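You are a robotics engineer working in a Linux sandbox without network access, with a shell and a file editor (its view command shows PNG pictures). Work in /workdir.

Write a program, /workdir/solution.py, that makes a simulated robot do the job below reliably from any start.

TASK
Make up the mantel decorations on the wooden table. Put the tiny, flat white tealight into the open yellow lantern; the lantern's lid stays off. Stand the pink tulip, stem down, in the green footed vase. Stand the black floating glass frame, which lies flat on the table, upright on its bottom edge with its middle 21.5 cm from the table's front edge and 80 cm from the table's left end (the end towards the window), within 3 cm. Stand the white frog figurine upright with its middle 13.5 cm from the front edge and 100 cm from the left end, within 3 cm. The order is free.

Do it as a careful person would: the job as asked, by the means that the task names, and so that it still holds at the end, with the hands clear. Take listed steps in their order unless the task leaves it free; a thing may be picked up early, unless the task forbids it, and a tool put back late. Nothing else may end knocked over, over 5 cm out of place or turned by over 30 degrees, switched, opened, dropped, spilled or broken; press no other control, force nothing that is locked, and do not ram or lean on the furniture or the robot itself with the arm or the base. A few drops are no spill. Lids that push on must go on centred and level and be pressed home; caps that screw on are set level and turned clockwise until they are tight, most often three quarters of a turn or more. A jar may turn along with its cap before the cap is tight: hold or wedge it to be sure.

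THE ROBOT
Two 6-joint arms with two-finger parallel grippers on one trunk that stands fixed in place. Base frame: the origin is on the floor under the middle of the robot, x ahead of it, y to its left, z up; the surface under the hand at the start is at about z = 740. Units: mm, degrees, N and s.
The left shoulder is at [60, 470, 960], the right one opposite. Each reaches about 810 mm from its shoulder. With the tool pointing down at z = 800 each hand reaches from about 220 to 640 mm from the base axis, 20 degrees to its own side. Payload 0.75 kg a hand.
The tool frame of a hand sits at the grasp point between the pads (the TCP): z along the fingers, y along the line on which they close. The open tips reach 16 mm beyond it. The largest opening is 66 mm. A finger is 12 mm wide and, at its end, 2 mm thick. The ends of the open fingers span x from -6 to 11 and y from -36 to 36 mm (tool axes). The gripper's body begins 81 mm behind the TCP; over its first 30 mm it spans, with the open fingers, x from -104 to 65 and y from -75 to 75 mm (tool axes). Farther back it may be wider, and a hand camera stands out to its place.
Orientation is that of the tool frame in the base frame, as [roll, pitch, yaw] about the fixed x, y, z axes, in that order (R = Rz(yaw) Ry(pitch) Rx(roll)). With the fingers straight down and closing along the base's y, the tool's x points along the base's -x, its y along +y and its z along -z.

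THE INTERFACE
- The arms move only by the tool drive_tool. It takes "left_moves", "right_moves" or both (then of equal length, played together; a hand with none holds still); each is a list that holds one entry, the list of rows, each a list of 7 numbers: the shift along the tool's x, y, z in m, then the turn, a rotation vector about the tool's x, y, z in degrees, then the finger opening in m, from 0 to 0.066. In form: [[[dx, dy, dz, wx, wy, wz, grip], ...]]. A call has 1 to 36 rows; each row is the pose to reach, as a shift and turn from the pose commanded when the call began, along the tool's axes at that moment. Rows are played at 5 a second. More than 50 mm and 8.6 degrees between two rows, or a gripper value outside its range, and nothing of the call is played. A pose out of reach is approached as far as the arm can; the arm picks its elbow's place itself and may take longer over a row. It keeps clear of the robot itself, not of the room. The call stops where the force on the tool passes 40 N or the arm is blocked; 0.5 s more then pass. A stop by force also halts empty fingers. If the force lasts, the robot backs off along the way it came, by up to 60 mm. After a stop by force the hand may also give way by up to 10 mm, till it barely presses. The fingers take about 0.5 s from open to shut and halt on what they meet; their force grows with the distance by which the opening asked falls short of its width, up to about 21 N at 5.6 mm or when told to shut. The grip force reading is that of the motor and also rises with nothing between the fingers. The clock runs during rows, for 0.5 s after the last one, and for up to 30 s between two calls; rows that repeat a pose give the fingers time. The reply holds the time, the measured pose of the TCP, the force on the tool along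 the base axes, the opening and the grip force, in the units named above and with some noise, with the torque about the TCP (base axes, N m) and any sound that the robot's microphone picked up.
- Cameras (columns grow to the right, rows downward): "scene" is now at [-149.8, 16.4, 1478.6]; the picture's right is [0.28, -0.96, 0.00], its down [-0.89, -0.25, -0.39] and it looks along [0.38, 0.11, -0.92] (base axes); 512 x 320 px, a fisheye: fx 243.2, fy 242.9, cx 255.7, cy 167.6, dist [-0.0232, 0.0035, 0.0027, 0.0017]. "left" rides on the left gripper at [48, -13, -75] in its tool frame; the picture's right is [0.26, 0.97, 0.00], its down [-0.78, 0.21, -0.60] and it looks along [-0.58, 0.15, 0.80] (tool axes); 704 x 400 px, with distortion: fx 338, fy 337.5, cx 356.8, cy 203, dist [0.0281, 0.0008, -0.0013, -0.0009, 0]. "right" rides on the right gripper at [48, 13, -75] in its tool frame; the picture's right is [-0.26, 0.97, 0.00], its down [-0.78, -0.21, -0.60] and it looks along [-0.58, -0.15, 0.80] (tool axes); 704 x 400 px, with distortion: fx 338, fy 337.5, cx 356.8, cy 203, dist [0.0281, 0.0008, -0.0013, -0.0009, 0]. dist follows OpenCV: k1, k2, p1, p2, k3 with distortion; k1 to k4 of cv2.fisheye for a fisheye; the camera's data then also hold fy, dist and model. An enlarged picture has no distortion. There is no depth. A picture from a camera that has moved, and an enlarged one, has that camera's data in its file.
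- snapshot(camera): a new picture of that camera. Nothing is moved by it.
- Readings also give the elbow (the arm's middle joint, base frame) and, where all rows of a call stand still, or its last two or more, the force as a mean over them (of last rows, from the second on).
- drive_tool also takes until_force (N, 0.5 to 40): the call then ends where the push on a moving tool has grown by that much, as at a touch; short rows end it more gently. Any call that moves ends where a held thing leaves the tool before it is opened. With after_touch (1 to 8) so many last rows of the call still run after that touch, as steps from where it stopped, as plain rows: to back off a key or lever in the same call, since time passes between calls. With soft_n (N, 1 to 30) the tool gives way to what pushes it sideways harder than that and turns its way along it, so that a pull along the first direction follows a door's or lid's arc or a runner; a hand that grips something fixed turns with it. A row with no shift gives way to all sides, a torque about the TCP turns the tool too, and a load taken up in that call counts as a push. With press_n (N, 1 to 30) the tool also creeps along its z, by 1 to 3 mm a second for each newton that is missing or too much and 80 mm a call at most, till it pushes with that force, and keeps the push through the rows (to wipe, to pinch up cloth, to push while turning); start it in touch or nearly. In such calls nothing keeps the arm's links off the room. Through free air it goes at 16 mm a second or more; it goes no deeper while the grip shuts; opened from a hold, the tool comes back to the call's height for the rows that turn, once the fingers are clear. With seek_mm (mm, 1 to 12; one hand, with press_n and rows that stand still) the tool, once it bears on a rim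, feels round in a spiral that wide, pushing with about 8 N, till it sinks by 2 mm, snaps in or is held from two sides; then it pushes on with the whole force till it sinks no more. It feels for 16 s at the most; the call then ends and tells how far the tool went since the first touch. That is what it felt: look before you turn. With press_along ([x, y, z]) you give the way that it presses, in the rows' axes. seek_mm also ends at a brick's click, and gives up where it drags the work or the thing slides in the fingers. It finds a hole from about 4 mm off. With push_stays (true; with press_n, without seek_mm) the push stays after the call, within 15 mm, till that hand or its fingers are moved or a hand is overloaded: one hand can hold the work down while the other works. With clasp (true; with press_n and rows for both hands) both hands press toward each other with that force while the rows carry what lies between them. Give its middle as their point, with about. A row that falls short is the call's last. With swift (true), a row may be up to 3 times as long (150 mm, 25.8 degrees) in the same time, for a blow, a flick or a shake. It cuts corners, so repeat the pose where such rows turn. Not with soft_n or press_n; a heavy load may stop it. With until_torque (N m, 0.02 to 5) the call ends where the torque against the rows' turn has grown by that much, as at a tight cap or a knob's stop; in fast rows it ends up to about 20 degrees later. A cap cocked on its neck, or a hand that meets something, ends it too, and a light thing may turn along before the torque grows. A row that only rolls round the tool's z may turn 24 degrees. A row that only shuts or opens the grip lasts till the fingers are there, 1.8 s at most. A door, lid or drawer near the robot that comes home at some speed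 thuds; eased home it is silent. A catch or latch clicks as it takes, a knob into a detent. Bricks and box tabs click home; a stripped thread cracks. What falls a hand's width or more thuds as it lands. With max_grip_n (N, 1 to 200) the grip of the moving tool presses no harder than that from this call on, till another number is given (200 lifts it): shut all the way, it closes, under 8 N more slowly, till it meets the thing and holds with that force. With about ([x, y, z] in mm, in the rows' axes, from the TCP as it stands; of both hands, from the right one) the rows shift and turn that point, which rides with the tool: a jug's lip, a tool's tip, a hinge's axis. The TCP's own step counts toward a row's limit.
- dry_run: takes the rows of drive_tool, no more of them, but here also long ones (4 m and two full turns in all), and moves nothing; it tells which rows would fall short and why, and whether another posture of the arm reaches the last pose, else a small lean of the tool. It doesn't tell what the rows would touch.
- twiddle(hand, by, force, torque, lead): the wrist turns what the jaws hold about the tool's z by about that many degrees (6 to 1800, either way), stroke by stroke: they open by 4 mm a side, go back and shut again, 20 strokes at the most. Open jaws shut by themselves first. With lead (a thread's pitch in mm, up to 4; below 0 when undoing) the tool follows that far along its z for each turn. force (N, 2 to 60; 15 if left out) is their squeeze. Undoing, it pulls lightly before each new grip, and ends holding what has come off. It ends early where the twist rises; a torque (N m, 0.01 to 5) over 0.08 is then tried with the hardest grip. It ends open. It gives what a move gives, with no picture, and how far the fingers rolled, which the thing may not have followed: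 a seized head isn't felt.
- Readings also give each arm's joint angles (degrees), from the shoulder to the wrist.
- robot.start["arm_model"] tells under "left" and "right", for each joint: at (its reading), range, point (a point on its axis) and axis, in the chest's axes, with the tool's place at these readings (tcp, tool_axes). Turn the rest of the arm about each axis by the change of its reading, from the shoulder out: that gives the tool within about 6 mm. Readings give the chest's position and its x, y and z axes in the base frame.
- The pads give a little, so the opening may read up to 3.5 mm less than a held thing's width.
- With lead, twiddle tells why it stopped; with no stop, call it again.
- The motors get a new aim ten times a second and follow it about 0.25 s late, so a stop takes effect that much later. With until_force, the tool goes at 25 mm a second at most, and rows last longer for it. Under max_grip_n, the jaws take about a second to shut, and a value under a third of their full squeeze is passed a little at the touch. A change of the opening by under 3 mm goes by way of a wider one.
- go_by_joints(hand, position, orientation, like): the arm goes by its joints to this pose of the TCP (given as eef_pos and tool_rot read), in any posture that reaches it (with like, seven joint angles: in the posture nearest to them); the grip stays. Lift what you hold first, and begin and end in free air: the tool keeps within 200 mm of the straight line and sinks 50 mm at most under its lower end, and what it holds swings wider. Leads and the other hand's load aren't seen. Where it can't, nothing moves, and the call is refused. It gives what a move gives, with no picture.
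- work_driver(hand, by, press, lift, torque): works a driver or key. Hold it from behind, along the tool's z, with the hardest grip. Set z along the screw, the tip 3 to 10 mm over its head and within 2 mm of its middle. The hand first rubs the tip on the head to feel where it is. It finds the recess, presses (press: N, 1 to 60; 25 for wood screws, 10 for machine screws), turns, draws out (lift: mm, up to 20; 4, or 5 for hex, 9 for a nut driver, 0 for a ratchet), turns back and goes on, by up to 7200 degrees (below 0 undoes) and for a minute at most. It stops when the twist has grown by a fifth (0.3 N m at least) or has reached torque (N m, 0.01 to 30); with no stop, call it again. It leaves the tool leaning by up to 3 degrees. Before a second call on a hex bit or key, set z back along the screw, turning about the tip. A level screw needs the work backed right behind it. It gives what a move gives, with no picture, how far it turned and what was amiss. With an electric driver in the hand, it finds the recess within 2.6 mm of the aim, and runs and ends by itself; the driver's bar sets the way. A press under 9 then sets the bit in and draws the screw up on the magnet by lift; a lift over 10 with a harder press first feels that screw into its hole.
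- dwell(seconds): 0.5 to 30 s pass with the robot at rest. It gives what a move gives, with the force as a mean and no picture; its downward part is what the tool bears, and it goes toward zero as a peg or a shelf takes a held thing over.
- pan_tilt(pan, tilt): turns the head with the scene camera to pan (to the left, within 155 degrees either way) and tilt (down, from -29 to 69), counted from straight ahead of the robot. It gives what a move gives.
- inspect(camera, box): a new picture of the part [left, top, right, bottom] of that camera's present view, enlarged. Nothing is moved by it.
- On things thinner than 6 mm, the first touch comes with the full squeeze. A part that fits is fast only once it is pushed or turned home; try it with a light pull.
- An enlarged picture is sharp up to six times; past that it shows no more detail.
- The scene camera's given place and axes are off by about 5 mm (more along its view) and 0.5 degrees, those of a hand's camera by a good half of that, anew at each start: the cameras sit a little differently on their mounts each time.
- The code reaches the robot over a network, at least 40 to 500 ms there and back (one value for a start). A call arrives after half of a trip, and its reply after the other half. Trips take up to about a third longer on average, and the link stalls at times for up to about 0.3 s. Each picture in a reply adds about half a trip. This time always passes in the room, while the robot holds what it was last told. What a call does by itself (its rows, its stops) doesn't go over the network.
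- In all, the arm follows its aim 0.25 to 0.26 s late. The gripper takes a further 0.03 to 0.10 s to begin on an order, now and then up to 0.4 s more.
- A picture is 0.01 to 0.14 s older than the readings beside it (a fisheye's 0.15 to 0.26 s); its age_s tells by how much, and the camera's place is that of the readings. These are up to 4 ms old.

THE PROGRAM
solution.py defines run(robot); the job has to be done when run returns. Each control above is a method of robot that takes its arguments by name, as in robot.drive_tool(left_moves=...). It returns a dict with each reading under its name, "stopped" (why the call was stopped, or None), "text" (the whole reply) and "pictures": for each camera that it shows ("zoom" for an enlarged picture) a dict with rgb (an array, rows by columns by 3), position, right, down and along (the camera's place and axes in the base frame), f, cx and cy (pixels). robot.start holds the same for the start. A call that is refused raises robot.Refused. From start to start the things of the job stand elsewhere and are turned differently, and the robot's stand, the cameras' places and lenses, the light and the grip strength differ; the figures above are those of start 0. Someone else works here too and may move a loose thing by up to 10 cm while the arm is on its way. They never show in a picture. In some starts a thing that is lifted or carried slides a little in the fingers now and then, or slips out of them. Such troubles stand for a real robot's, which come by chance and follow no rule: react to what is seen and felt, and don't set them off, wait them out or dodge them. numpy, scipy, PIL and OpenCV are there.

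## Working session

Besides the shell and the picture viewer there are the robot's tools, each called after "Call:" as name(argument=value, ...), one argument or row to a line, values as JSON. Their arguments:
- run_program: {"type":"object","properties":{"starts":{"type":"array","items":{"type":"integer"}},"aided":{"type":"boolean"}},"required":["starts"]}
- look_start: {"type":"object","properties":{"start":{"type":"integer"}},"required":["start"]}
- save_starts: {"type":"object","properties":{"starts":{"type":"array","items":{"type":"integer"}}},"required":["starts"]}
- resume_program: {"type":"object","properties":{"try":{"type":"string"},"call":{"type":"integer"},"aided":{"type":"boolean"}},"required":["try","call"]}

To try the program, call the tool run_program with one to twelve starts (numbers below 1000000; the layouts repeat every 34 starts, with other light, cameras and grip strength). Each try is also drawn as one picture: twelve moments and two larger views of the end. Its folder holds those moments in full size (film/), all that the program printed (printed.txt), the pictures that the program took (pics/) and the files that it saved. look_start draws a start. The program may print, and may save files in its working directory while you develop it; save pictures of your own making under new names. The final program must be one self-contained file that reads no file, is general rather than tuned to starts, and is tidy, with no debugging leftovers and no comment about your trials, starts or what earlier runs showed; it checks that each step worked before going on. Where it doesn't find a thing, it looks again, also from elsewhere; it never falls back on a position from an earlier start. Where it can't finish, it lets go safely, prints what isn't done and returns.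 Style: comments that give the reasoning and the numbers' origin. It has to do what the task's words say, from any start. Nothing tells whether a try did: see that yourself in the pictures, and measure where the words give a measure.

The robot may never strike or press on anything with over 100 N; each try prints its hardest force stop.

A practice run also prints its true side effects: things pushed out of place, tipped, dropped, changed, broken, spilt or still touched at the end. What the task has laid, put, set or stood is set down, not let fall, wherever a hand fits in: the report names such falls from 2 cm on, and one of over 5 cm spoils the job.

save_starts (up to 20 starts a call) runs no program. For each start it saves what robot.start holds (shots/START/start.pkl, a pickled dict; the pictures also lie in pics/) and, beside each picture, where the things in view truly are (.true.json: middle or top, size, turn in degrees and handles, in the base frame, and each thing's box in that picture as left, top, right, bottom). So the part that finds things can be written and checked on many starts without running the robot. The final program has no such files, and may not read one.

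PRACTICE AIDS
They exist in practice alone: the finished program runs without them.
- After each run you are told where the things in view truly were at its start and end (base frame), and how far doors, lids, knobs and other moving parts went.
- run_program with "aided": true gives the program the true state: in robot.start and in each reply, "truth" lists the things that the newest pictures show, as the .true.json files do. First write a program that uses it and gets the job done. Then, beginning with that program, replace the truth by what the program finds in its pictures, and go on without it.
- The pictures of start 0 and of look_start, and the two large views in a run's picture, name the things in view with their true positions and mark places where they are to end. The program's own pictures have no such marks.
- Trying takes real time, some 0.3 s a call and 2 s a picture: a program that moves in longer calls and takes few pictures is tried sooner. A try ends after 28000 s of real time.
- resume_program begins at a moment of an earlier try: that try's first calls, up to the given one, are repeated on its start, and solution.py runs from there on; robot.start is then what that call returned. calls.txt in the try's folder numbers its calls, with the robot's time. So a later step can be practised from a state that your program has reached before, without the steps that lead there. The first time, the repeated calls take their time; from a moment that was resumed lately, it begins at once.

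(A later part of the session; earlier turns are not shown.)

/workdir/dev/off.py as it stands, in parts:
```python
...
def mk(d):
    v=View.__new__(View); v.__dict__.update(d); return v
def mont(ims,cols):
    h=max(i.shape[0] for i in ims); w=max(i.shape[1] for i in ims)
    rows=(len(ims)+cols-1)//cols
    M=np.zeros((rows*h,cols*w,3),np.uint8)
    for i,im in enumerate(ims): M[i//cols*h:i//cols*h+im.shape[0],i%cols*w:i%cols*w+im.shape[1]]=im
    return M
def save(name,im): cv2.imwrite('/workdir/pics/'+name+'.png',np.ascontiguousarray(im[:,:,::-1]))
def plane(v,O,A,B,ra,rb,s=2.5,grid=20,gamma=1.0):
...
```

```bash
cd /workdir && cat dev/common.py dev/off.py dev/t5.py tab.py
```

```text
import pickle, time, sys
np.set_printoptions(linewidth=200,suppress=True,precision=1)
def setup(robot, sides=('left','right')):
    arms={s:Arm(robot,s) for s in MIRROR}
    for a in arms.values():
        a.anchor(); a.follow(joint_line(a.q,PARK))
    eyes=Eyes(robot,arms); eyes.survey()
    for s in sides:
        a=arms[s]
        for tcp,lean,spin in SIGHTS[s]:
            q=inverse(s,np.array(tcp,float),turn(lean)@rot_z(spin)@DOWN,a.q)
            if q is None: print('no ik',tcp); continue
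            a.follow(joint_line(a.q,q))
            ok=eyes.sight(a,eyes.hand(a))
            if not ok: print('no sight',s,tcp)
        a.follow(joint_line(a.q,PARK))
    print('rms',eyes.calibrate(),'head',eyes.error,[(a.zero,a.mount,a.drift) for a in arms.values()])
    return arms,eyes
def truth(robot):
    r=robot.snapshot(camera='scene'); return {t['name']:t for t in r.get('truth',[])}
def show(robot,*names):
    T=truth(robot)
    for n in T:
        if any(k in n for k in names): print('   T',n,T[n].get('centre'),'yaw',T[n]['yaw'],'tilt',T[n].get('tilt'),T[n].get('foot_top_z'))
    return T
def goto(a,tcp,R):
    q=inverse(a.side,np.array(tcp,float),R,a.q); a.follow(joint_line(a.q,q))
def vd(v): return dict(v.__dict__)
import sys,pickle,glob,os
exec(open('/workdir/src/a_core.py').read())
for f in sorted(glob.glob('/workdir/src/[b-y]_*.py')): exec(compile(open(f).read(),f,'exec'))
np.set_printoptions(linewidth=200,suppress=True,precision=1)
def mk(d):
    v=View.__new__(View); v.__dict__.update(d); return v
def mont(ims,cols):
    h=max(i.shape[0] for i in ims); w=max(i.shape[1] for i in ims)
    rows=(len(ims)+cols-1)//cols
    M=np.zeros((rows*h,cols*w,3),np.uint8)
    for i,im in enumerate(ims): M[i//cols*h:i//cols*h+im.shape[0],i%cols*w:i%cols*w+im.shape[1]]=im
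    return M
def save(name,im): cv2.imwrite('/workdir/pics/'+name+'.png',np.ascontiguousarray(im[:,:,::-1]))
def plane(v,O,A,B,ra,rb,s=2.5,grid=20,gamma=1.0):
    a=np.arange(ra[0],ra[1],1/s); b=np.arange(rb[0],rb[1],1/s)
    P=O+a[None,:,None]*A+b[:,None,None]*B
    im=sample(v.rgb,v.pixels(P.reshape(-1,3)).reshape(len(b),len(a),2))
    im=((im/255.)**gamma*255).astype(np.uint8); o=im.copy()
    for x in range(int(np.ceil(ra[0]/grid))*grid,ra[1],grid):
        c=int((x-ra[0])*s); cv2.line(o,(c,0),(c,len(b)),(255,0,0) if x==0 else (0,255,255),1)
    for x in range(int(np.ceil(rb[0]/grid))*grid,rb[1],grid):
        c=int((x-rb[0])*s); cv2.line(o,(0,c),(len(a),c),(255,0,0) if x==0 else (0,255,255),1)
    im=cv2.addWeighted(im,0.65,o,0.35,0)
    for x in range(int(np.ceil(ra[0]/grid))*grid,ra[1],grid): cv2.putText(im,str(x),(int((x-ra[0])*s)+1,10),0,0.35,(255,255,0))
    for x in range(int(np.ceil(rb[0]/grid))*grid,rb[1],grid): cv2.putText(im,str(x),(0,int((x-rb[0])*s)-1),0,0.35,(255,255,0))
    return im
def run(robot):
    t0=time.time()
    arms,eyes=setup(robot); print('real',time.time()-t0)
    T=show(robot)
    out={'err':eyes.error,'arms':{s:(a.zero,a.mount) for s,a in arms.items()},'views':[],'whole':vd(eyes.whole)}
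    def rec(tag,v,a): out['views'].append((tag,vd(v),a.tcp,a.axes,a.width))
    def st(tag,a,*n):
        print(tag,'tcp',a.tcp,'w',a.width,'F',a.force); return show(robot,*n)
    try:
        a=arms['left']; c=np.array(T['silk tulip']['centre'])
        rec('shelf',eyes.zoom([[750,300,1100],[750,-300,1100]]),a)
        for p,R in [((370,290,1010),rot_y(25)@DOWN),((430,330,1000),rot_z(-90)@rot_y(15)@DOWN),((300,300,960),rot_x(-15)@DOWN)]:
            goto(a,(350,330,1050),DOWN); goto(a,p,R); rec('tul',eyes.hand(a),a)
        goto(a,(350,330,1050),DOWN); goto(a,(450,300,1080),rot_y(-50)@DOWN); rec('shelf_h',eyes.hand(a),a)
        g=np.array([c[0]-131+203,c[1],740+16+4.]); goto(a,(g[0],g[1],1010),DOWN); a.set_grip(36)
        a.move(g+[0,0,130],DOWN,within=2); rec('tul',eyes.hand(a),a)
        a.move(g+[0,0,60],DOWN,within=1); rec('tul',eyes.hand(a),a)
        a.move(g,DOWN,speed=50,within=1); rec('at',eyes.hand(a),a); st('at',a,'tulip')
        a.set_grip(0); st('shut',a,'tulip'); rec('shut',eyes.hand(a),a)
        a.move(g+[0,0,40],DOWN,speed=60); st('lift',a,'tulip'); a.move(g+[-30,0,280],DOWN); st('lift',a,'tulip')
        V=np.array(T['footed vase']['centre']); R=rot_z(-10)@rot_y(-90)@DOWN
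        goto(a,V*[1,1,0]+[0,0,1150]-R[:,2]*9,R); a.move(V*[1,1,0]+[0,0,1150]-R[:,2]*9,R,within=1); st('hover',a,'tulip'); print(a.q)
        rec('hover',eyes.hand(a),a); rec('hover_z',eyes.zoom([a.tcp+[0,0,70],a.tcp-[0,0,230]]),a)
        for z in (1100,1000,975,965,955):
            a.move(V*[1,1,0]+[0,0,z]-R[:,2]*9,R,speed=60,learn=z>990); st('z%d'%z,a,'tulip','vase')
        rec('in_z',eyes.zoom([a.tcp+[0,0,70],a.tcp-[0,0,230]]),a)
        a.set_grip(12); st('loose',a,'tulip');  a.set_grip(66,rows=2); st('open',a,'tulip'); rec('open',eyes.hand(a),a)
        a.move(a.tcp-R[:,2]*80+[0,0,20],R,speed=50); st('back',a,'tulip','vase'); rec('back',eyes.hand(a),a); a.move(a.tcp+[0,0,150],R)
        a.follow(joint_line(a.q,PARK)); rec('end_z',eyes.zoom([V+[0,0,200],V-[0,0,90]]),a)
        a=arms['right']; c=np.array(T['frog figurine']['centre']); R=rot_z(90)@DOWN; g=np.array([c[0]+6,c[1]+15,740+76.])
        goto(a,g+[0,0,150],R); a.move(g+[0,0,70],R,within=1); rec('frog_pre',eyes.hand(a),a); a.move(g,R,speed=50,within=1); rec('frog_at',eyes.hand(a),a); st('at',a,'frog')
        a.set_grip(0); st('shut',a,'frog'); a.move(g+[0,0,12],R,speed=40,within=1); st('lift',a,'frog'); rec('frog_up',eyes.hand(a),a); rec('frog_z',eyes.zoom(g-[0,0,30]),a)
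        g=g+[30,-120,0]; a.move(g+[0,0,12],R,speed=100,within=1); st('over',a,'frog'); a.move(g-[0,0,1],R,speed=30,learn=False); st('down',a,'frog')
        a.set_grip(66,rows=2); st('open',a,'frog'); a.move(g+[0,0,100],R,speed=80); st('up',a,'frog')
    finally:
        pickle.dump(out,open('out.pkl','wb')); print('real',time.time()-t0)
import json,pickle,glob
import numpy as np
for s in range(40):
    th={}
    for c in ['scene','left','right']:
        for t in json.load(open(f'shots/{s}/pics/000_{c}.true.json'))['things']:
            th[t['name']]=t
    d=pickle.load(open(f'shots/{s}/start.pkl','rb'))
    o=f'{s:2d} '
    for n in ['framing table','tealight','ceramic lantern','silk tulip','footed vase','floating frame','frog figurine']:
        if n in th:
            t=th[n]; c=t.get('centre',t.get('top'))
            o+=f"|{n.split()[-1][:4]} {c[0]:.0f},{c[1]:.0f},{c[2]:.0f} y{t['yaw']:.0f} "
        else: o+='|'+n+' none '
    print(o)
    print('     ',[ (n[:8],th[n]['size'],th[n].get('tilt')) for n in th if n in ['framing table','tealight','ceramic lantern','silk tulip','footed vase','floating frame','frog figurine']], set(th)-set(['framing table','tealight','ceramic lantern','silk tulip','footed vase','floating frame','frog figurine','glazed poppy photo','floating frame pane'])) if s<4 else None
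```

```bash
cd /workdir && python3 tab.py | grep -v '^      ' | head -36; python3 tab.py | grep '^      ' | head -1; cat runs/011_start0/printed.txt | head -100; ls runs/011_start0 runs/011_start0/pics | head -30
```

```text
 0 |tabl 575,-150,740 y-90 |teal 350,417,748 y-89 |lant 393,147,848 y119 |tuli 416,259,751 y-90 |vase 462,419,828 y161 |fram 404,-180,755 y90 |figu 375,-340,790 y-90 
 1 |tabl 525,-100,740 y-90 |teal 290,350,748 y-90 |lant 362,181,848 y-68 |tuli 366,309,751 y-90 |vase 302,456,828 y-40 |fram 354,-130,755 y90 |figu 352,-452,790 y-90 
 2 |tabl 625,-100,740 y-90 |teal 325,435,748 y146 |lant 495,211,848 y-176 |tuli 466,309,751 y-90 |vase 434,499,828 y23 |fram 454,-130,755 y90 |figu 388,-441,790 y-90 
 3 |tabl 525,-150,740 y-90 |teal 290,366,748 y-146 |lant 403,138,848 y15 |tuli 366,259,751 y-90 |vase 410,371,828 y-155 |fram 354,-180,755 y90 |figu 443,-425,790 y-90 
 4 |tabl 625,-100,740 y-90 |teal 403,246,748 y30 |lant 520,200,848 y-90 |tuli 466,309,751 y-90 |vase 403,457,828 y-51 |fram 454,-130,755 y90 |figu 474,-459,790 y-90 
 5 |tabl 525,-100,740 y-90 |teal 265,432,748 y107 |lant 317,167,848 y164 |tuli 366,309,751 y-90 |vase 391,494,828 y-35 |fram 580,-350,854 y78 |figu 419,-322,790 y-90 
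 6 |tabl 625,-150,740 y-90 |teal 327,374,748 y161 |lant 440,150,848 y22 |tuli 466,259,751 y-90 |vase 508,398,828 y1 |fram 454,-180,755 y90 |figu 444,-349,790 y-90 
 7 |tabl 625,-150,740 y-90 |teal 349,359,748 y-6 |lant 447,154,848 y4 |tuli 466,259,751 y-90 |vase 522,428,828 y-106 |fram 454,-180,755 y90 |figu 432,-444,790 y-90 
 8 |tabl 625,-150,740 y-90 |teal 328,434,748 y-146 |lant 516,140,848 y72 |tuli 466,259,751 y-90 |vase 484,415,828 y98 |fram 454,-180,755 y90 |figu 475,-368,790 y-90 
 9 |tabl 625,-100,740 y-90 |teal 405,488,748 y-58 |lant 389,174,848 y93 |tuli 466,309,751 y-90 |vase 522,496,828 y-116 |fram 454,-130,755 y90 |figu 376,-432,790 y-90 
10 |tabl 525,-50,740 y-90 |teal 281,513,748 y-55 |lant 388,245,848 y130 |tuli 366,359,751 y-90 |vase 417,463,828 y-175 |fram 354,-80,755 y90 |figu 286,-291,790 y-90 
11 |tabl 575,-50,740 y-90 |teal 426,456,748 y-155 |lant 433,243,848 y79 |tuli 416,359,751 y-90 |vase 320,554,828 y-102 |fram 404,-80,755 y90 |figu 299,-369,790 y-90 
12 |tabl 575,-50,740 y-90 |teal 375,281,748 y-158 |lant 479,219,848 y-88 |tuli 416,359,751 y-90 |vase 373,510,828 y14 |fram 404,-80,755 y90 |figu 439,-291,790 y-90 
13 |tabl 575,-150,740 y-90 |teal 285,371,748 y40 |lant 470,127,848 y89 |tuli 416,259,751 y-90 |vase 421,423,828 y-13 |fram 404,-180,755 y90 |figu 317,-496,790 y-90 
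14 |tabl 575,-150,740 y-90 |teal 286,186,748 y56 |lant 451,139,848 y69 |tuli 416,259,751 y-90 |vase 305,417,828 y95 |fram 404,-180,755 y90 |figu 413,-470,790 y-90 
15 |tabl 625,-150,740 y-90 |teal 338,351,748 y172 |lant 455,124,848 y-105 |tuli 466,259,751 y-90 |vase 511,446,828 y-110 |fram 454,-180,755 y90 |figu 519,-491,790 y-90 
16 |tabl 575,-150,740 y-90 |teal 277,188,748 y-55 |lant 433,152,848 y71 |tuli 416,259,751 y-90 |vase 421,394,828 y-133 |fram 404,-180,755 y90 |figu 393,-340,790 y-90 
17 |tabl 575,-150,740 y-90 |teal 343,443,748 y-21 |lant 373,164,848 y-5 |tuli 416,259,751 y-90 |vase 468,439,828 y-33 |fram 404,-180,755 y90 |figu 370,-446,790 y-90 
18 |tabl 525,-100,740 y-90 |teal 285,383,748 y-68 |lant 429,178,848 y-90 |tuli 366,309,751 y-90 |vase 356,497,828 y-141 |fram 354,-130,755 y90 |figu 262,-445,790 y-90 
19 |tabl 525,-150,740 y-90 |teal 244,363,748 y176 |lant 307,107,848 y-2 |tuli 366,259,751 y-90 |vase 383,413,828 y-66 |fram 354,-180,755 y90 |figu 414,-424,790 y-90 
20 |tabl 525,-100,740 y-90 |teal 263,467,748 y125 |lant 317,171,848 y104 |tuli 366,309,751 y-90 |vase 394,467,828 y137 |fram 354,-130,755 y90 |figu 306,-419,790 y-90 
21 |tabl 625,-150,740 y-90 |teal 386,323,748 y172 |lant 443,137,848 y172 |tuli 466,259,751 y-90 |vase 518,370,828 y-105 |fram 454,-180,755 y90 |figu 395,-436,790 y-90 
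22 |tabl 575,-100,740 y-90 |teal 340,350,748 y-90 |lant 409,186,848 y-38 |tuli 416,309,751 y-90 |vase 380,479,828 y-45 |fram 404,-130,755 y90 |figu 402,-329,790 y-90 
23 |tabl 625,-100,740 y-90 |teal 398,246,748 y-89 |lant 511,180,848 y3 |tuli 466,309,751 y-90 |vase 430,468,828 y1 |fram 454,-130,755 y90 |figu 424,-391,790 y-90 
24 |tabl 525,-50,740 y-90 |teal 279,490,748 y-73 |lant 314,237,848 y-126 |tuli 366,359,751 y-90 |vase 426,543,828 y3 |fram 354,-80,755 y90 |figu 387,-319,790 y-90 
25 |tabl 575,-150,740 y-90 |teal 298,336,748 y-110 |lant 345,150,848 y-68 |tuli 416,259,751 y-90 |vase 368,446,828 y-75 |fram 404,-180,755 y90 |figu 289,-343,790 y-90 
26 |tabl 625,-250,740 y-90 |teal 369,58,748 y-173 |lant 509,39,848 y-108 |tuli 466,159,751 y-90 |vase 524,311,828 y98 |fram 454,-280,755 y90 |figu 408,-439,790 y-90 
27 |tabl 625,-100,740 y-90 |teal 321,231,748 y75 |lant 428,167,848 y-90 |tuli 466,309,751 y-90 |vase 439,471,828 y165 |fram 454,-130,755 y90 |figu 485,-313,790 y-90 
28 |tabl 575,-100,740 y-90 |teal 298,402,748 y88 |lant 411,183,848 y116 |tuli 416,309,751 y-90 |vase 419,464,828 y82 |fram 404,-130,755 y90 |figu 515,-293,790 y-90 
29 |tabl 625,-150,740 y-90 |teal 415,317,748 y-172 |lant 467,122,848 y98 |tuli 466,259,751 y-90 |vase 359,423,828 y-175 |fram 454,-180,755 y90 |figu 370,-401,790 y-90 
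30 |tabl 525,-150,740 y-90 |teal 301,192,748 y20 |lant 420,150,848 y-90 |tuli 366,259,751 y-90 |vase 396,433,828 y-34 |fram 354,-180,755 y90 |figu 321,-509,790 y-90 
31 |tabl 575,-100,740 y-90 |teal 415,365,748 y-93 |lant 369,191,848 y7 |tuli 416,309,751 y-90 |vase 410,460,828 y-92 |fram 404,-130,755 y90 |figu 311,-293,790 y-90 
32 |tabl 525,-150,740 y-90 |teal 317,193,748 y-45 |lant 420,150,848 y-90 |tuli 366,259,751 y-90 |vase 314,390,828 y177 |fram 354,-180,755 y90 |figu 390,-491,790 y-90 
33 |tabl 575,-100,740 y-90 |teal 310,229,748 y150 |lant 423,181,848 y162 |tuli 416,309,751 y-90 |vase 328,459,828 y-72 |fram 404,-130,755 y90 |figu 370,-399,790 y-90 
34 |tabl 575,-150,740 y-90 |teal 350,417,748 y-89 |lant 393,147,848 y119 |tuli 416,259,751 y-90 |vase 462,419,828 y161 |fram 404,-180,755 y90 |figu 375,-340,790 y-90 
35 |tabl 525,-100,740 y-90 |teal 290,350,748 y-90 |lant 362,181,848 y-68 |tuli 366,309,751 y-90 |vase 302,456,828 y-40 |fram 354,-130,755 y90 |figu 352,-452,790 y-90 
      [('tealight', [38.0, 38.0, 17.0], 0), ('ceramic ', [112.0, 111.0, 215.0], 0), ('silk tul', [45.0, 32.0, 262.0], 87), ('footed v', [107.0, 105.0, 176.0], 0), ('floating', [167.0, 31.0, 228.0], 90), ('framing ', [1740.0, 610.0], None), ('frog fig', [124.0, 69.0, 99.0], 0)] set()
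rms 0.3074658339592604 head [-3.4  0.4 -4.6  0.4  0.5  0.1] [(array([ 1. ,  0.4, -0.6, -3. ,  1.6, -2. ]), array([ 1.4,  1.3, -4.3,  0.1,  0. ,  0. ]), array([-0.1,  0.1, -0.2,  0. ,  0. , -0. ])), (array([ 0.8,  0. , -0.2, -1.4,  0.1, -3.9]), array([-3.2,  0.7,  0.6,  0.1, -0.2, -0.1]), array([-0.2,  0. , -0.2,  0.1,  0.1, -0.2]))]
real 181.333393573761
at tcp [489.7 258.  763.9] w 36.6 F [ 0.4 -2.  19. ]
   T silk tulip [417.0, 259.0, 747.0] yaw -90.0 tilt 86 [722.0, 771.0]
shut tcp [489.  262.1 758. ] w 2.2 F [-0.4  2.  17.6]
   T silk tulip [416.0, 262.0, 755.0] yaw -92.0 tilt 89 [731.0, 780.0]
lift tcp [483.6 261.  786.1] w 1.3 F [-2.   2.5 -8.9]
   T silk tulip [412.0, 262.0, 787.0] yaw -93.0 tilt 92 [761.0, 813.0]
lift tcp [ 458.1  258.8 1036.2] w 1.3 F [ -1.2   0.9 -10.1]
   T silk tulip [386.0, 262.0, 1035.0] yaw -94.0 tilt 91 [1010.0, 1060.0]
hover tcp [ 453.2  419.7 1149.6] w 0.7 F [ 9.9 -2.  -4.1]
   T silk tulip [456.0, 423.0, 1074.0] yaw -119.0 tilt 6 [941.0, 1207.0]
[  4.2 -27.2 137.5 -17.5 -21.   16.3]
z1100 tcp [ 452.5  421.3 1101.2] w 0.7 F [1.  2.2 7.8]
   T silk tulip [456.0, 425.0, 1026.0] yaw -118.0 tilt 6 [893.0, 1160.0]
   T footed vase [462.0, 419.0, 828.0] yaw 161.0 tilt 0 [740.0, 916.0]
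z1000 tcp [ 453.4  422.2 1000.5] w 0.6 F [ 3.8 -0.7  9.9]
   T silk tulip [457.0, 426.0, 926.0] yaw -117.0 tilt 5 [793.0, 1059.0]
   T footed vase [462.0, 419.0, 828.0] yaw 161.0 tilt 0 [740.0, 916.0]
z975 tcp [453.1 419.7 975.4] w 0.6 F [3.2 0.  9.2]
   T silk tulip [456.0, 425.0, 901.0] yaw -117.0 tilt 6 [768.0, 1035.0]
   T footed vase [462.0, 419.0, 828.0] yaw 161.0 tilt 0 [740.0, 916.0]
z965 tcp [452.9 420.1 972.1] w 0.6 F [ 0.9 -2.4 14.7]
   T silk tulip [456.0, 425.0, 898.0] yaw -116.0 tilt 6 [765.0, 1031.0]
   T footed vase [462.0, 419.0, 828.0] yaw 160.0 tilt 0 [740.0, 916.0]
z955 tcp [453.2 418.6 970.7] w 1.2 F [-9.8 -1.5 24.7]
   T silk tulip [456.0, 424.0, 898.0] yaw -114.0 tilt 6 [764.0, 1031.0]
   T footed vase [462.0, 419.0, 828.0] yaw 161.0 tilt 0 [740.0, 916.0]
loose tcp [453.3 418.7 958.5] w 9.9 F [-1.9 -1.2  8.1]
   T silk tulip [454.0, 425.0, 886.0] yaw -110.0 tilt 6 [753.0, 1020.0]
open tcp [454.4 419.3 962.3] w 10.8 F [ 0.6 -0.3 12.6]
   T silk tulip [456.0, 425.0, 890.0] yaw -109.0 tilt 7 [756.0, 1023.0]
back tcp [375.6 433.8 983.8] w 14.8 F [14.2  1.1 -8.4]
   T silk tulip [387.0, 437.0, 911.0] yaw -105.0 tilt 8 [777.0, 1044.0]
   T footed vase [421.0, 437.0, 835.0] yaw -170.0 tilt 13 [737.0, 933.0]
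at tcp [ 381.3 -325.2  815.6] w 66.0 F [-5.6 -2.9  5.5]
   T frog figurine [375.0, -340.0, 790.0] yaw -90.0 tilt 0 [740.0, 839.0]
shut tcp [ 382.2 -324.7  816. ] w 39.7 F [-4.8 -2.6  5.5]
   T frog figurine [372.0, -340.0, 790.0] yaw -90.0 tilt 0 [740.0, 839.0]
lift tcp [ 381.1 -324.5  828.8] w 39.7 F [ 6.1  3.2 -1.9]
   T frog figurine [372.0, -340.0, 802.0] yaw -90.0 tilt 0 [753.0, 852.0]
over tcp [ 410.7 -445.2  827.8] w 39.7 F [ 8.   1.2 -0.1]
   T frog figurine [401.0, -461.0, 801.0] yaw -90.0 tilt 1 [751.0, 851.0]
down tcp [ 410.6 -446.   816.1] w 39.6 F [ 2.6 -0.9 10.9]
   T frog figurine [400.0, -461.0, 790.0] yaw -90.0 tilt 1 [740.0, 840.0]
open tcp [ 410.4 -445.4  814.2] w 65.8 F [-0.7 -0.3  4.6]
   T frog figurine [400.0, -462.0, 790.0] yaw -90.0 tilt 0 [740.0, 839.0]
up tcp [ 410.8 -444.9  915.8] w 65.8 F [-0.5 -0.2 -9.5]
   T frog figurine [400.0, -462.0, 790.0] yaw -90.0 tilt 0 [740.0, 839.0]
real 378.9376208782196
runs/011_start0:
calls.txt
film
film.png
out.pkl
pics
printed.txt
solution.py

runs/011_start0/pics:
000_left.json
000_left.png
000_right.json
000_right.png
000_scene.json
000_scene.png
007_scene.json
007_scene.png
008_zoom.json
008_zoom.png
009_zoom.json
009_zoom.png
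010_zoom.json
010_zoom.png
011_zoom.json
011_zoom.png
012_zoom.json
012_zoom.png
013_zoom.json
013_zoom.png
```

View /workdir/start0/pics/000_scene.png

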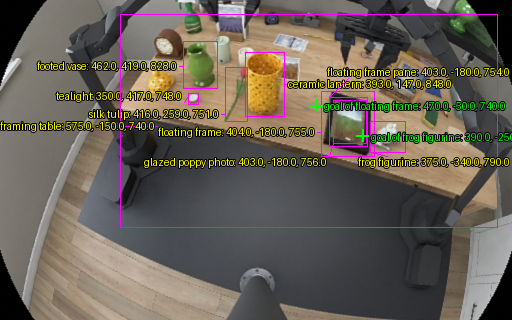

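```bash
cd /workdir && cat > /tmp/t.py <<'E'
exec(open('/workdir/dev/off.py').read())
o=pickle.load(open('runs/011_start0/out.pkl','rb'))
for i,(tag,v,tcp,R,w) in enumerate(o['views']): print(i,tag,tcp,w,v['rgb'].shape,v['position'])
V=[mk(v[1]) for v in o['views']]
save('a',mont([V[i].rgb for i in (1,2,3,5,6,7)],2))
E
python3 /tmp/t.py
```

```text
0 shelf [ 164.5  477.6 1144.4] 66.0 (512, 512, 3) [-133.1    0.4 1492. ]
1 tul [ 370.3  290.9 1009.5] 66.0 (400, 704, 3) [ 358.7  279.2 1102. ]
2 tul [ 429.3  330.2 1000. ] 66.0 (400, 704, 3) [ 417.6  357.1 1088.7]
3 tul [299.5 300.5 960.4] 66.0 (400, 704, 3) [ 249.9  309.8 1038.9]
4 shelf_h [ 449.5  298.4 1080.2] 66.0 (400, 704, 3) [ 356.6  287.  1091.8]
5 tul [488.7 258.6 889.2] 36.1 (400, 704, 3) [438.9 247.1 967.6]
6 tul [487.9 258.6 819.9] 36.1 (400, 704, 3) [438.3 246.8 898.6]
7 at [489.7 258.  763.9] 36.6 (400, 704, 3) [439.5 246.2 842.2]
8 shut [489.  262.1 758. ] 2.2 (400, 704, 3) [439.6 250.5 836.9]
9 hover [ 453.2  419.7 1149.6] 0.7 (400, 704, 3) [ 372.8  422.4 1099.6]
10 hover_z [ 453.2  419.7 1149.6] 0.7 (512, 512, 3) [-133.1    0.4 1492. ]
11 in_z [453.2 418.6 970.7] 1.2 (512, 512, 3) [-133.4    0.1 1492. ]
12 open [454.4 419.3 962.3] 10.8 (400, 704, 3) [376.4 421.3 910.7]
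13 back [375.6 433.8 983.8] 14.8 (400, 704, 3) [295.6 435.9 933.5]
14 end_z [ 168.3  466.8 1141.8] 16.8 (512, 512, 3) [-133.1    0.4 1492. ]
15 frog_pre [ 380.6 -325.6  885.5] 66.0 (400, 704, 3) [ 366.3 -371.6  960.2]
16 frog_at [ 381.3 -325.2  815.6] 66.0 (400, 704, 3) [ 366.8 -371.3  890.3]
17 frog_up [ 381.1 -324.5  828.8] 39.7 (400, 704, 3) [ 366.5 -371.   902.7]
18 frog_z [ 381.1 -324.5  828.8] 39.7 (512, 512, 3) [-133.1    0.4 1492. ]
```

View /workdir/pics/a.png

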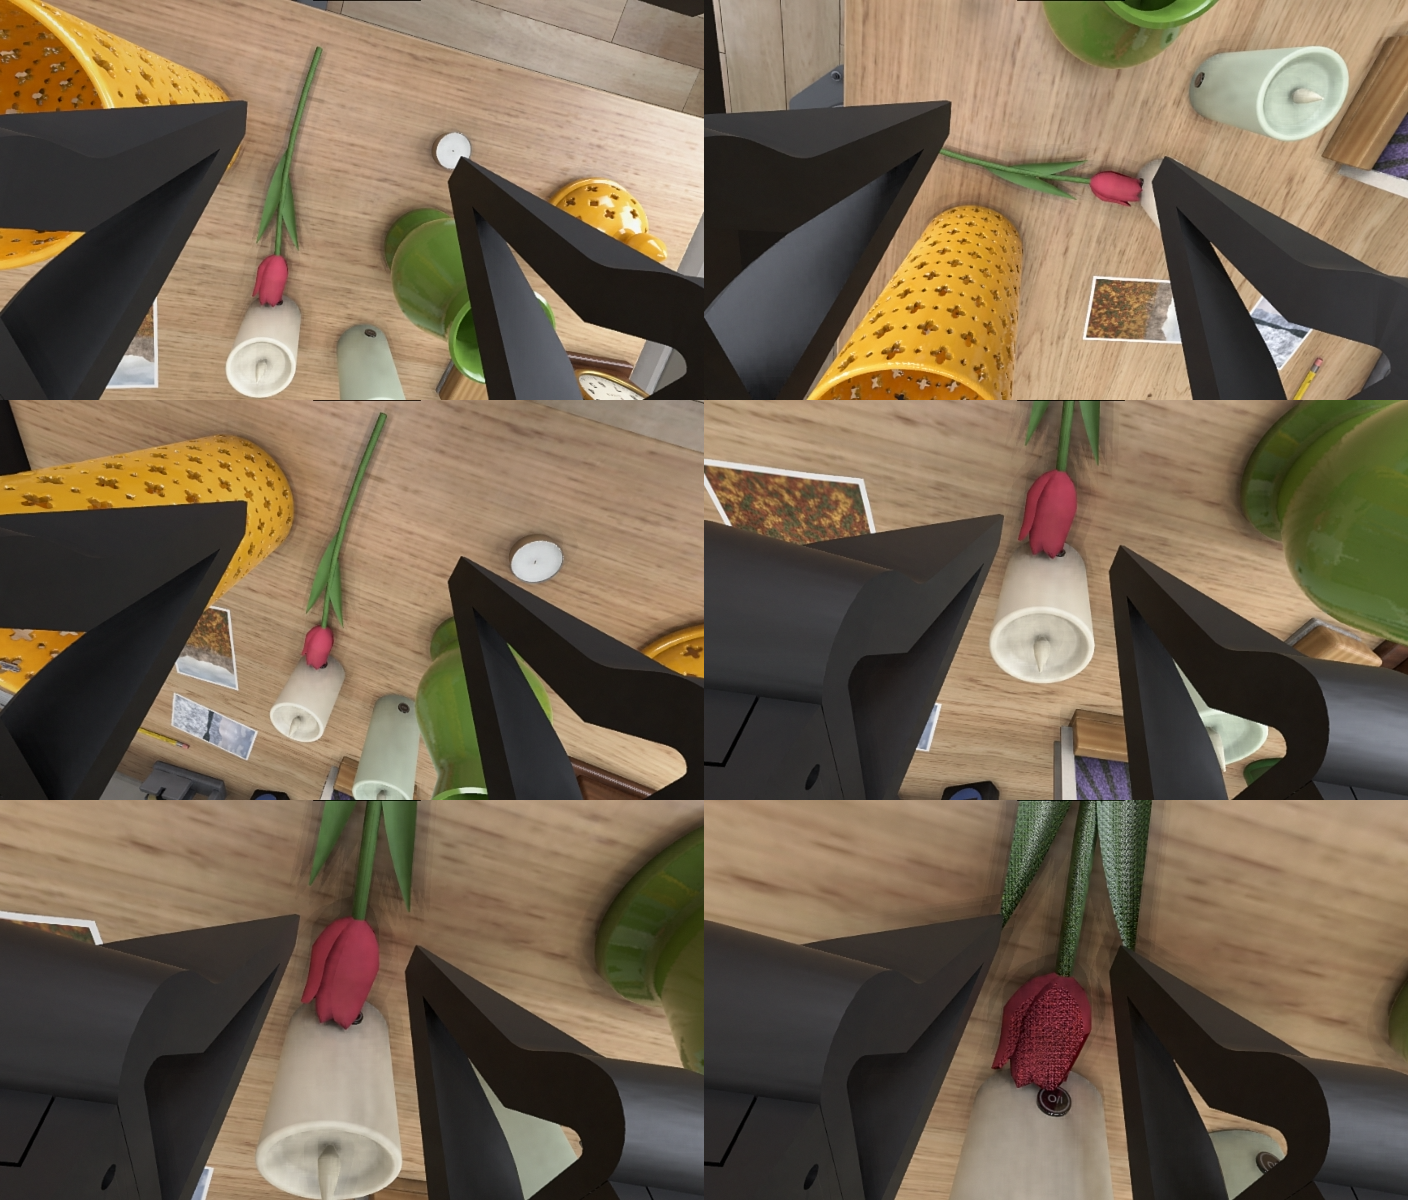

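```bash
cd /workdir && cat > /tmp/t.py <<'E'
exec(open('/workdir/dev/off.py').read())
o=pickle.load(open('runs/011_start0/out.pkl','rb'))
V=[mk(v[1]) for v in o['views']]
O=np.array([416-131,259,750.])
ims=[plane(V[i],O,np.array([1.,0,0]),np.array([0,-1.,0]),(-20,340),(-40,40),s=4,grid=20) for i in (1,2,3,5,6)]
save('a',mont(ims,1))
E
python3 /tmp/t.py
```

```text
(no output)
```

View /workdir/pics/a.png

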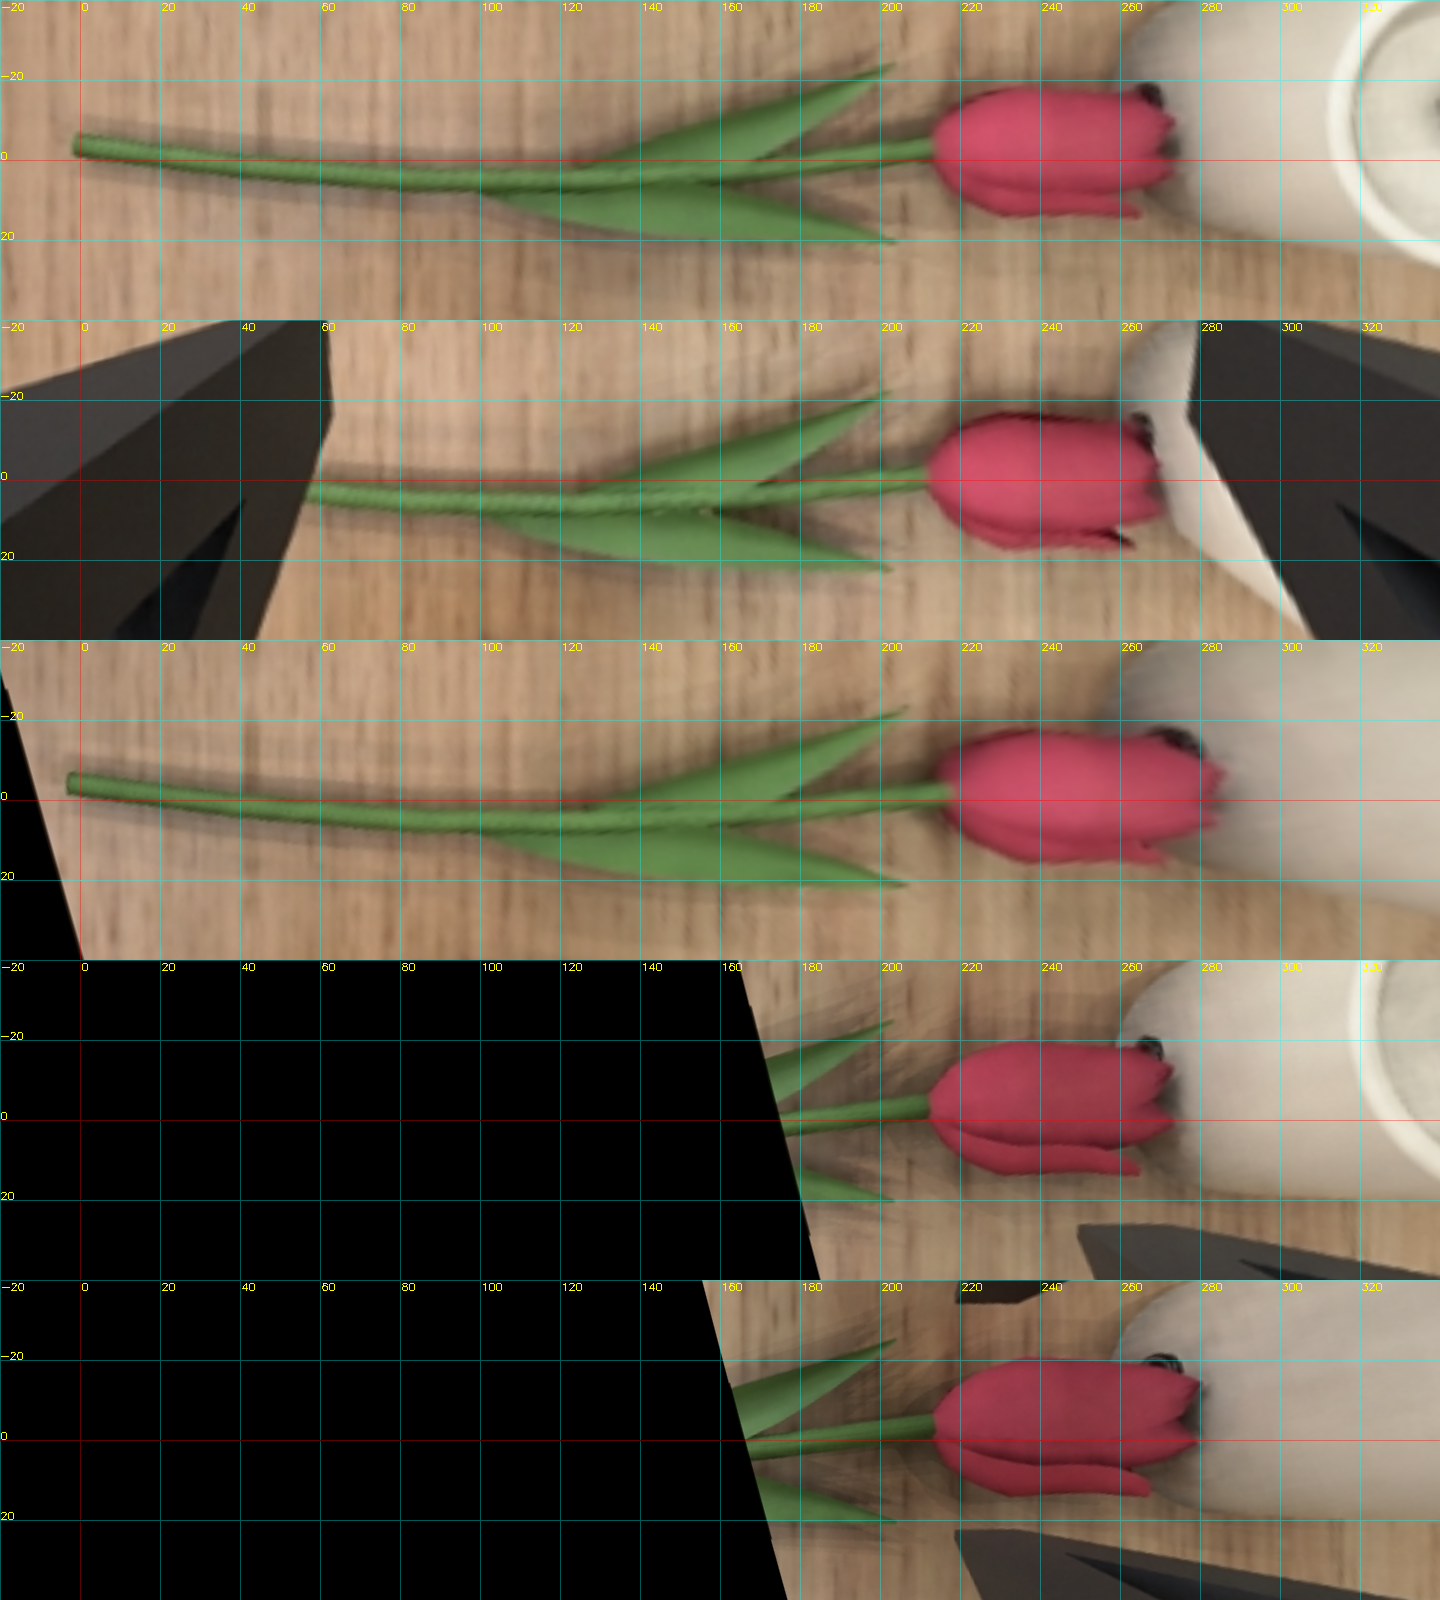

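```bash
cd /workdir && cat > /tmp/t.py <<'E'
exec(open('/workdir/dev/off.py').read())
o=pickle.load(open('runs/011_start0/out.pkl','rb'))
V=[mk(v[1]) for v in o['views']]
p=pickle.load(open('runs/008_start0/out.pkl','rb'))
print(p.keys())
T=[mk(t) for t in p['tiles']]
save('b',mont([T[i].rgb for i in (1,3,4,2,0,6,8,9,7,5)],5)[::1,::1])
save('a',mont([V[0].rgb,V[4].rgb,mk(o['whole']).rgb,V[10].rgb],2))
E
python3 /tmp/t.py
```

```text
dict_keys(['tiles', 'grip'])
```

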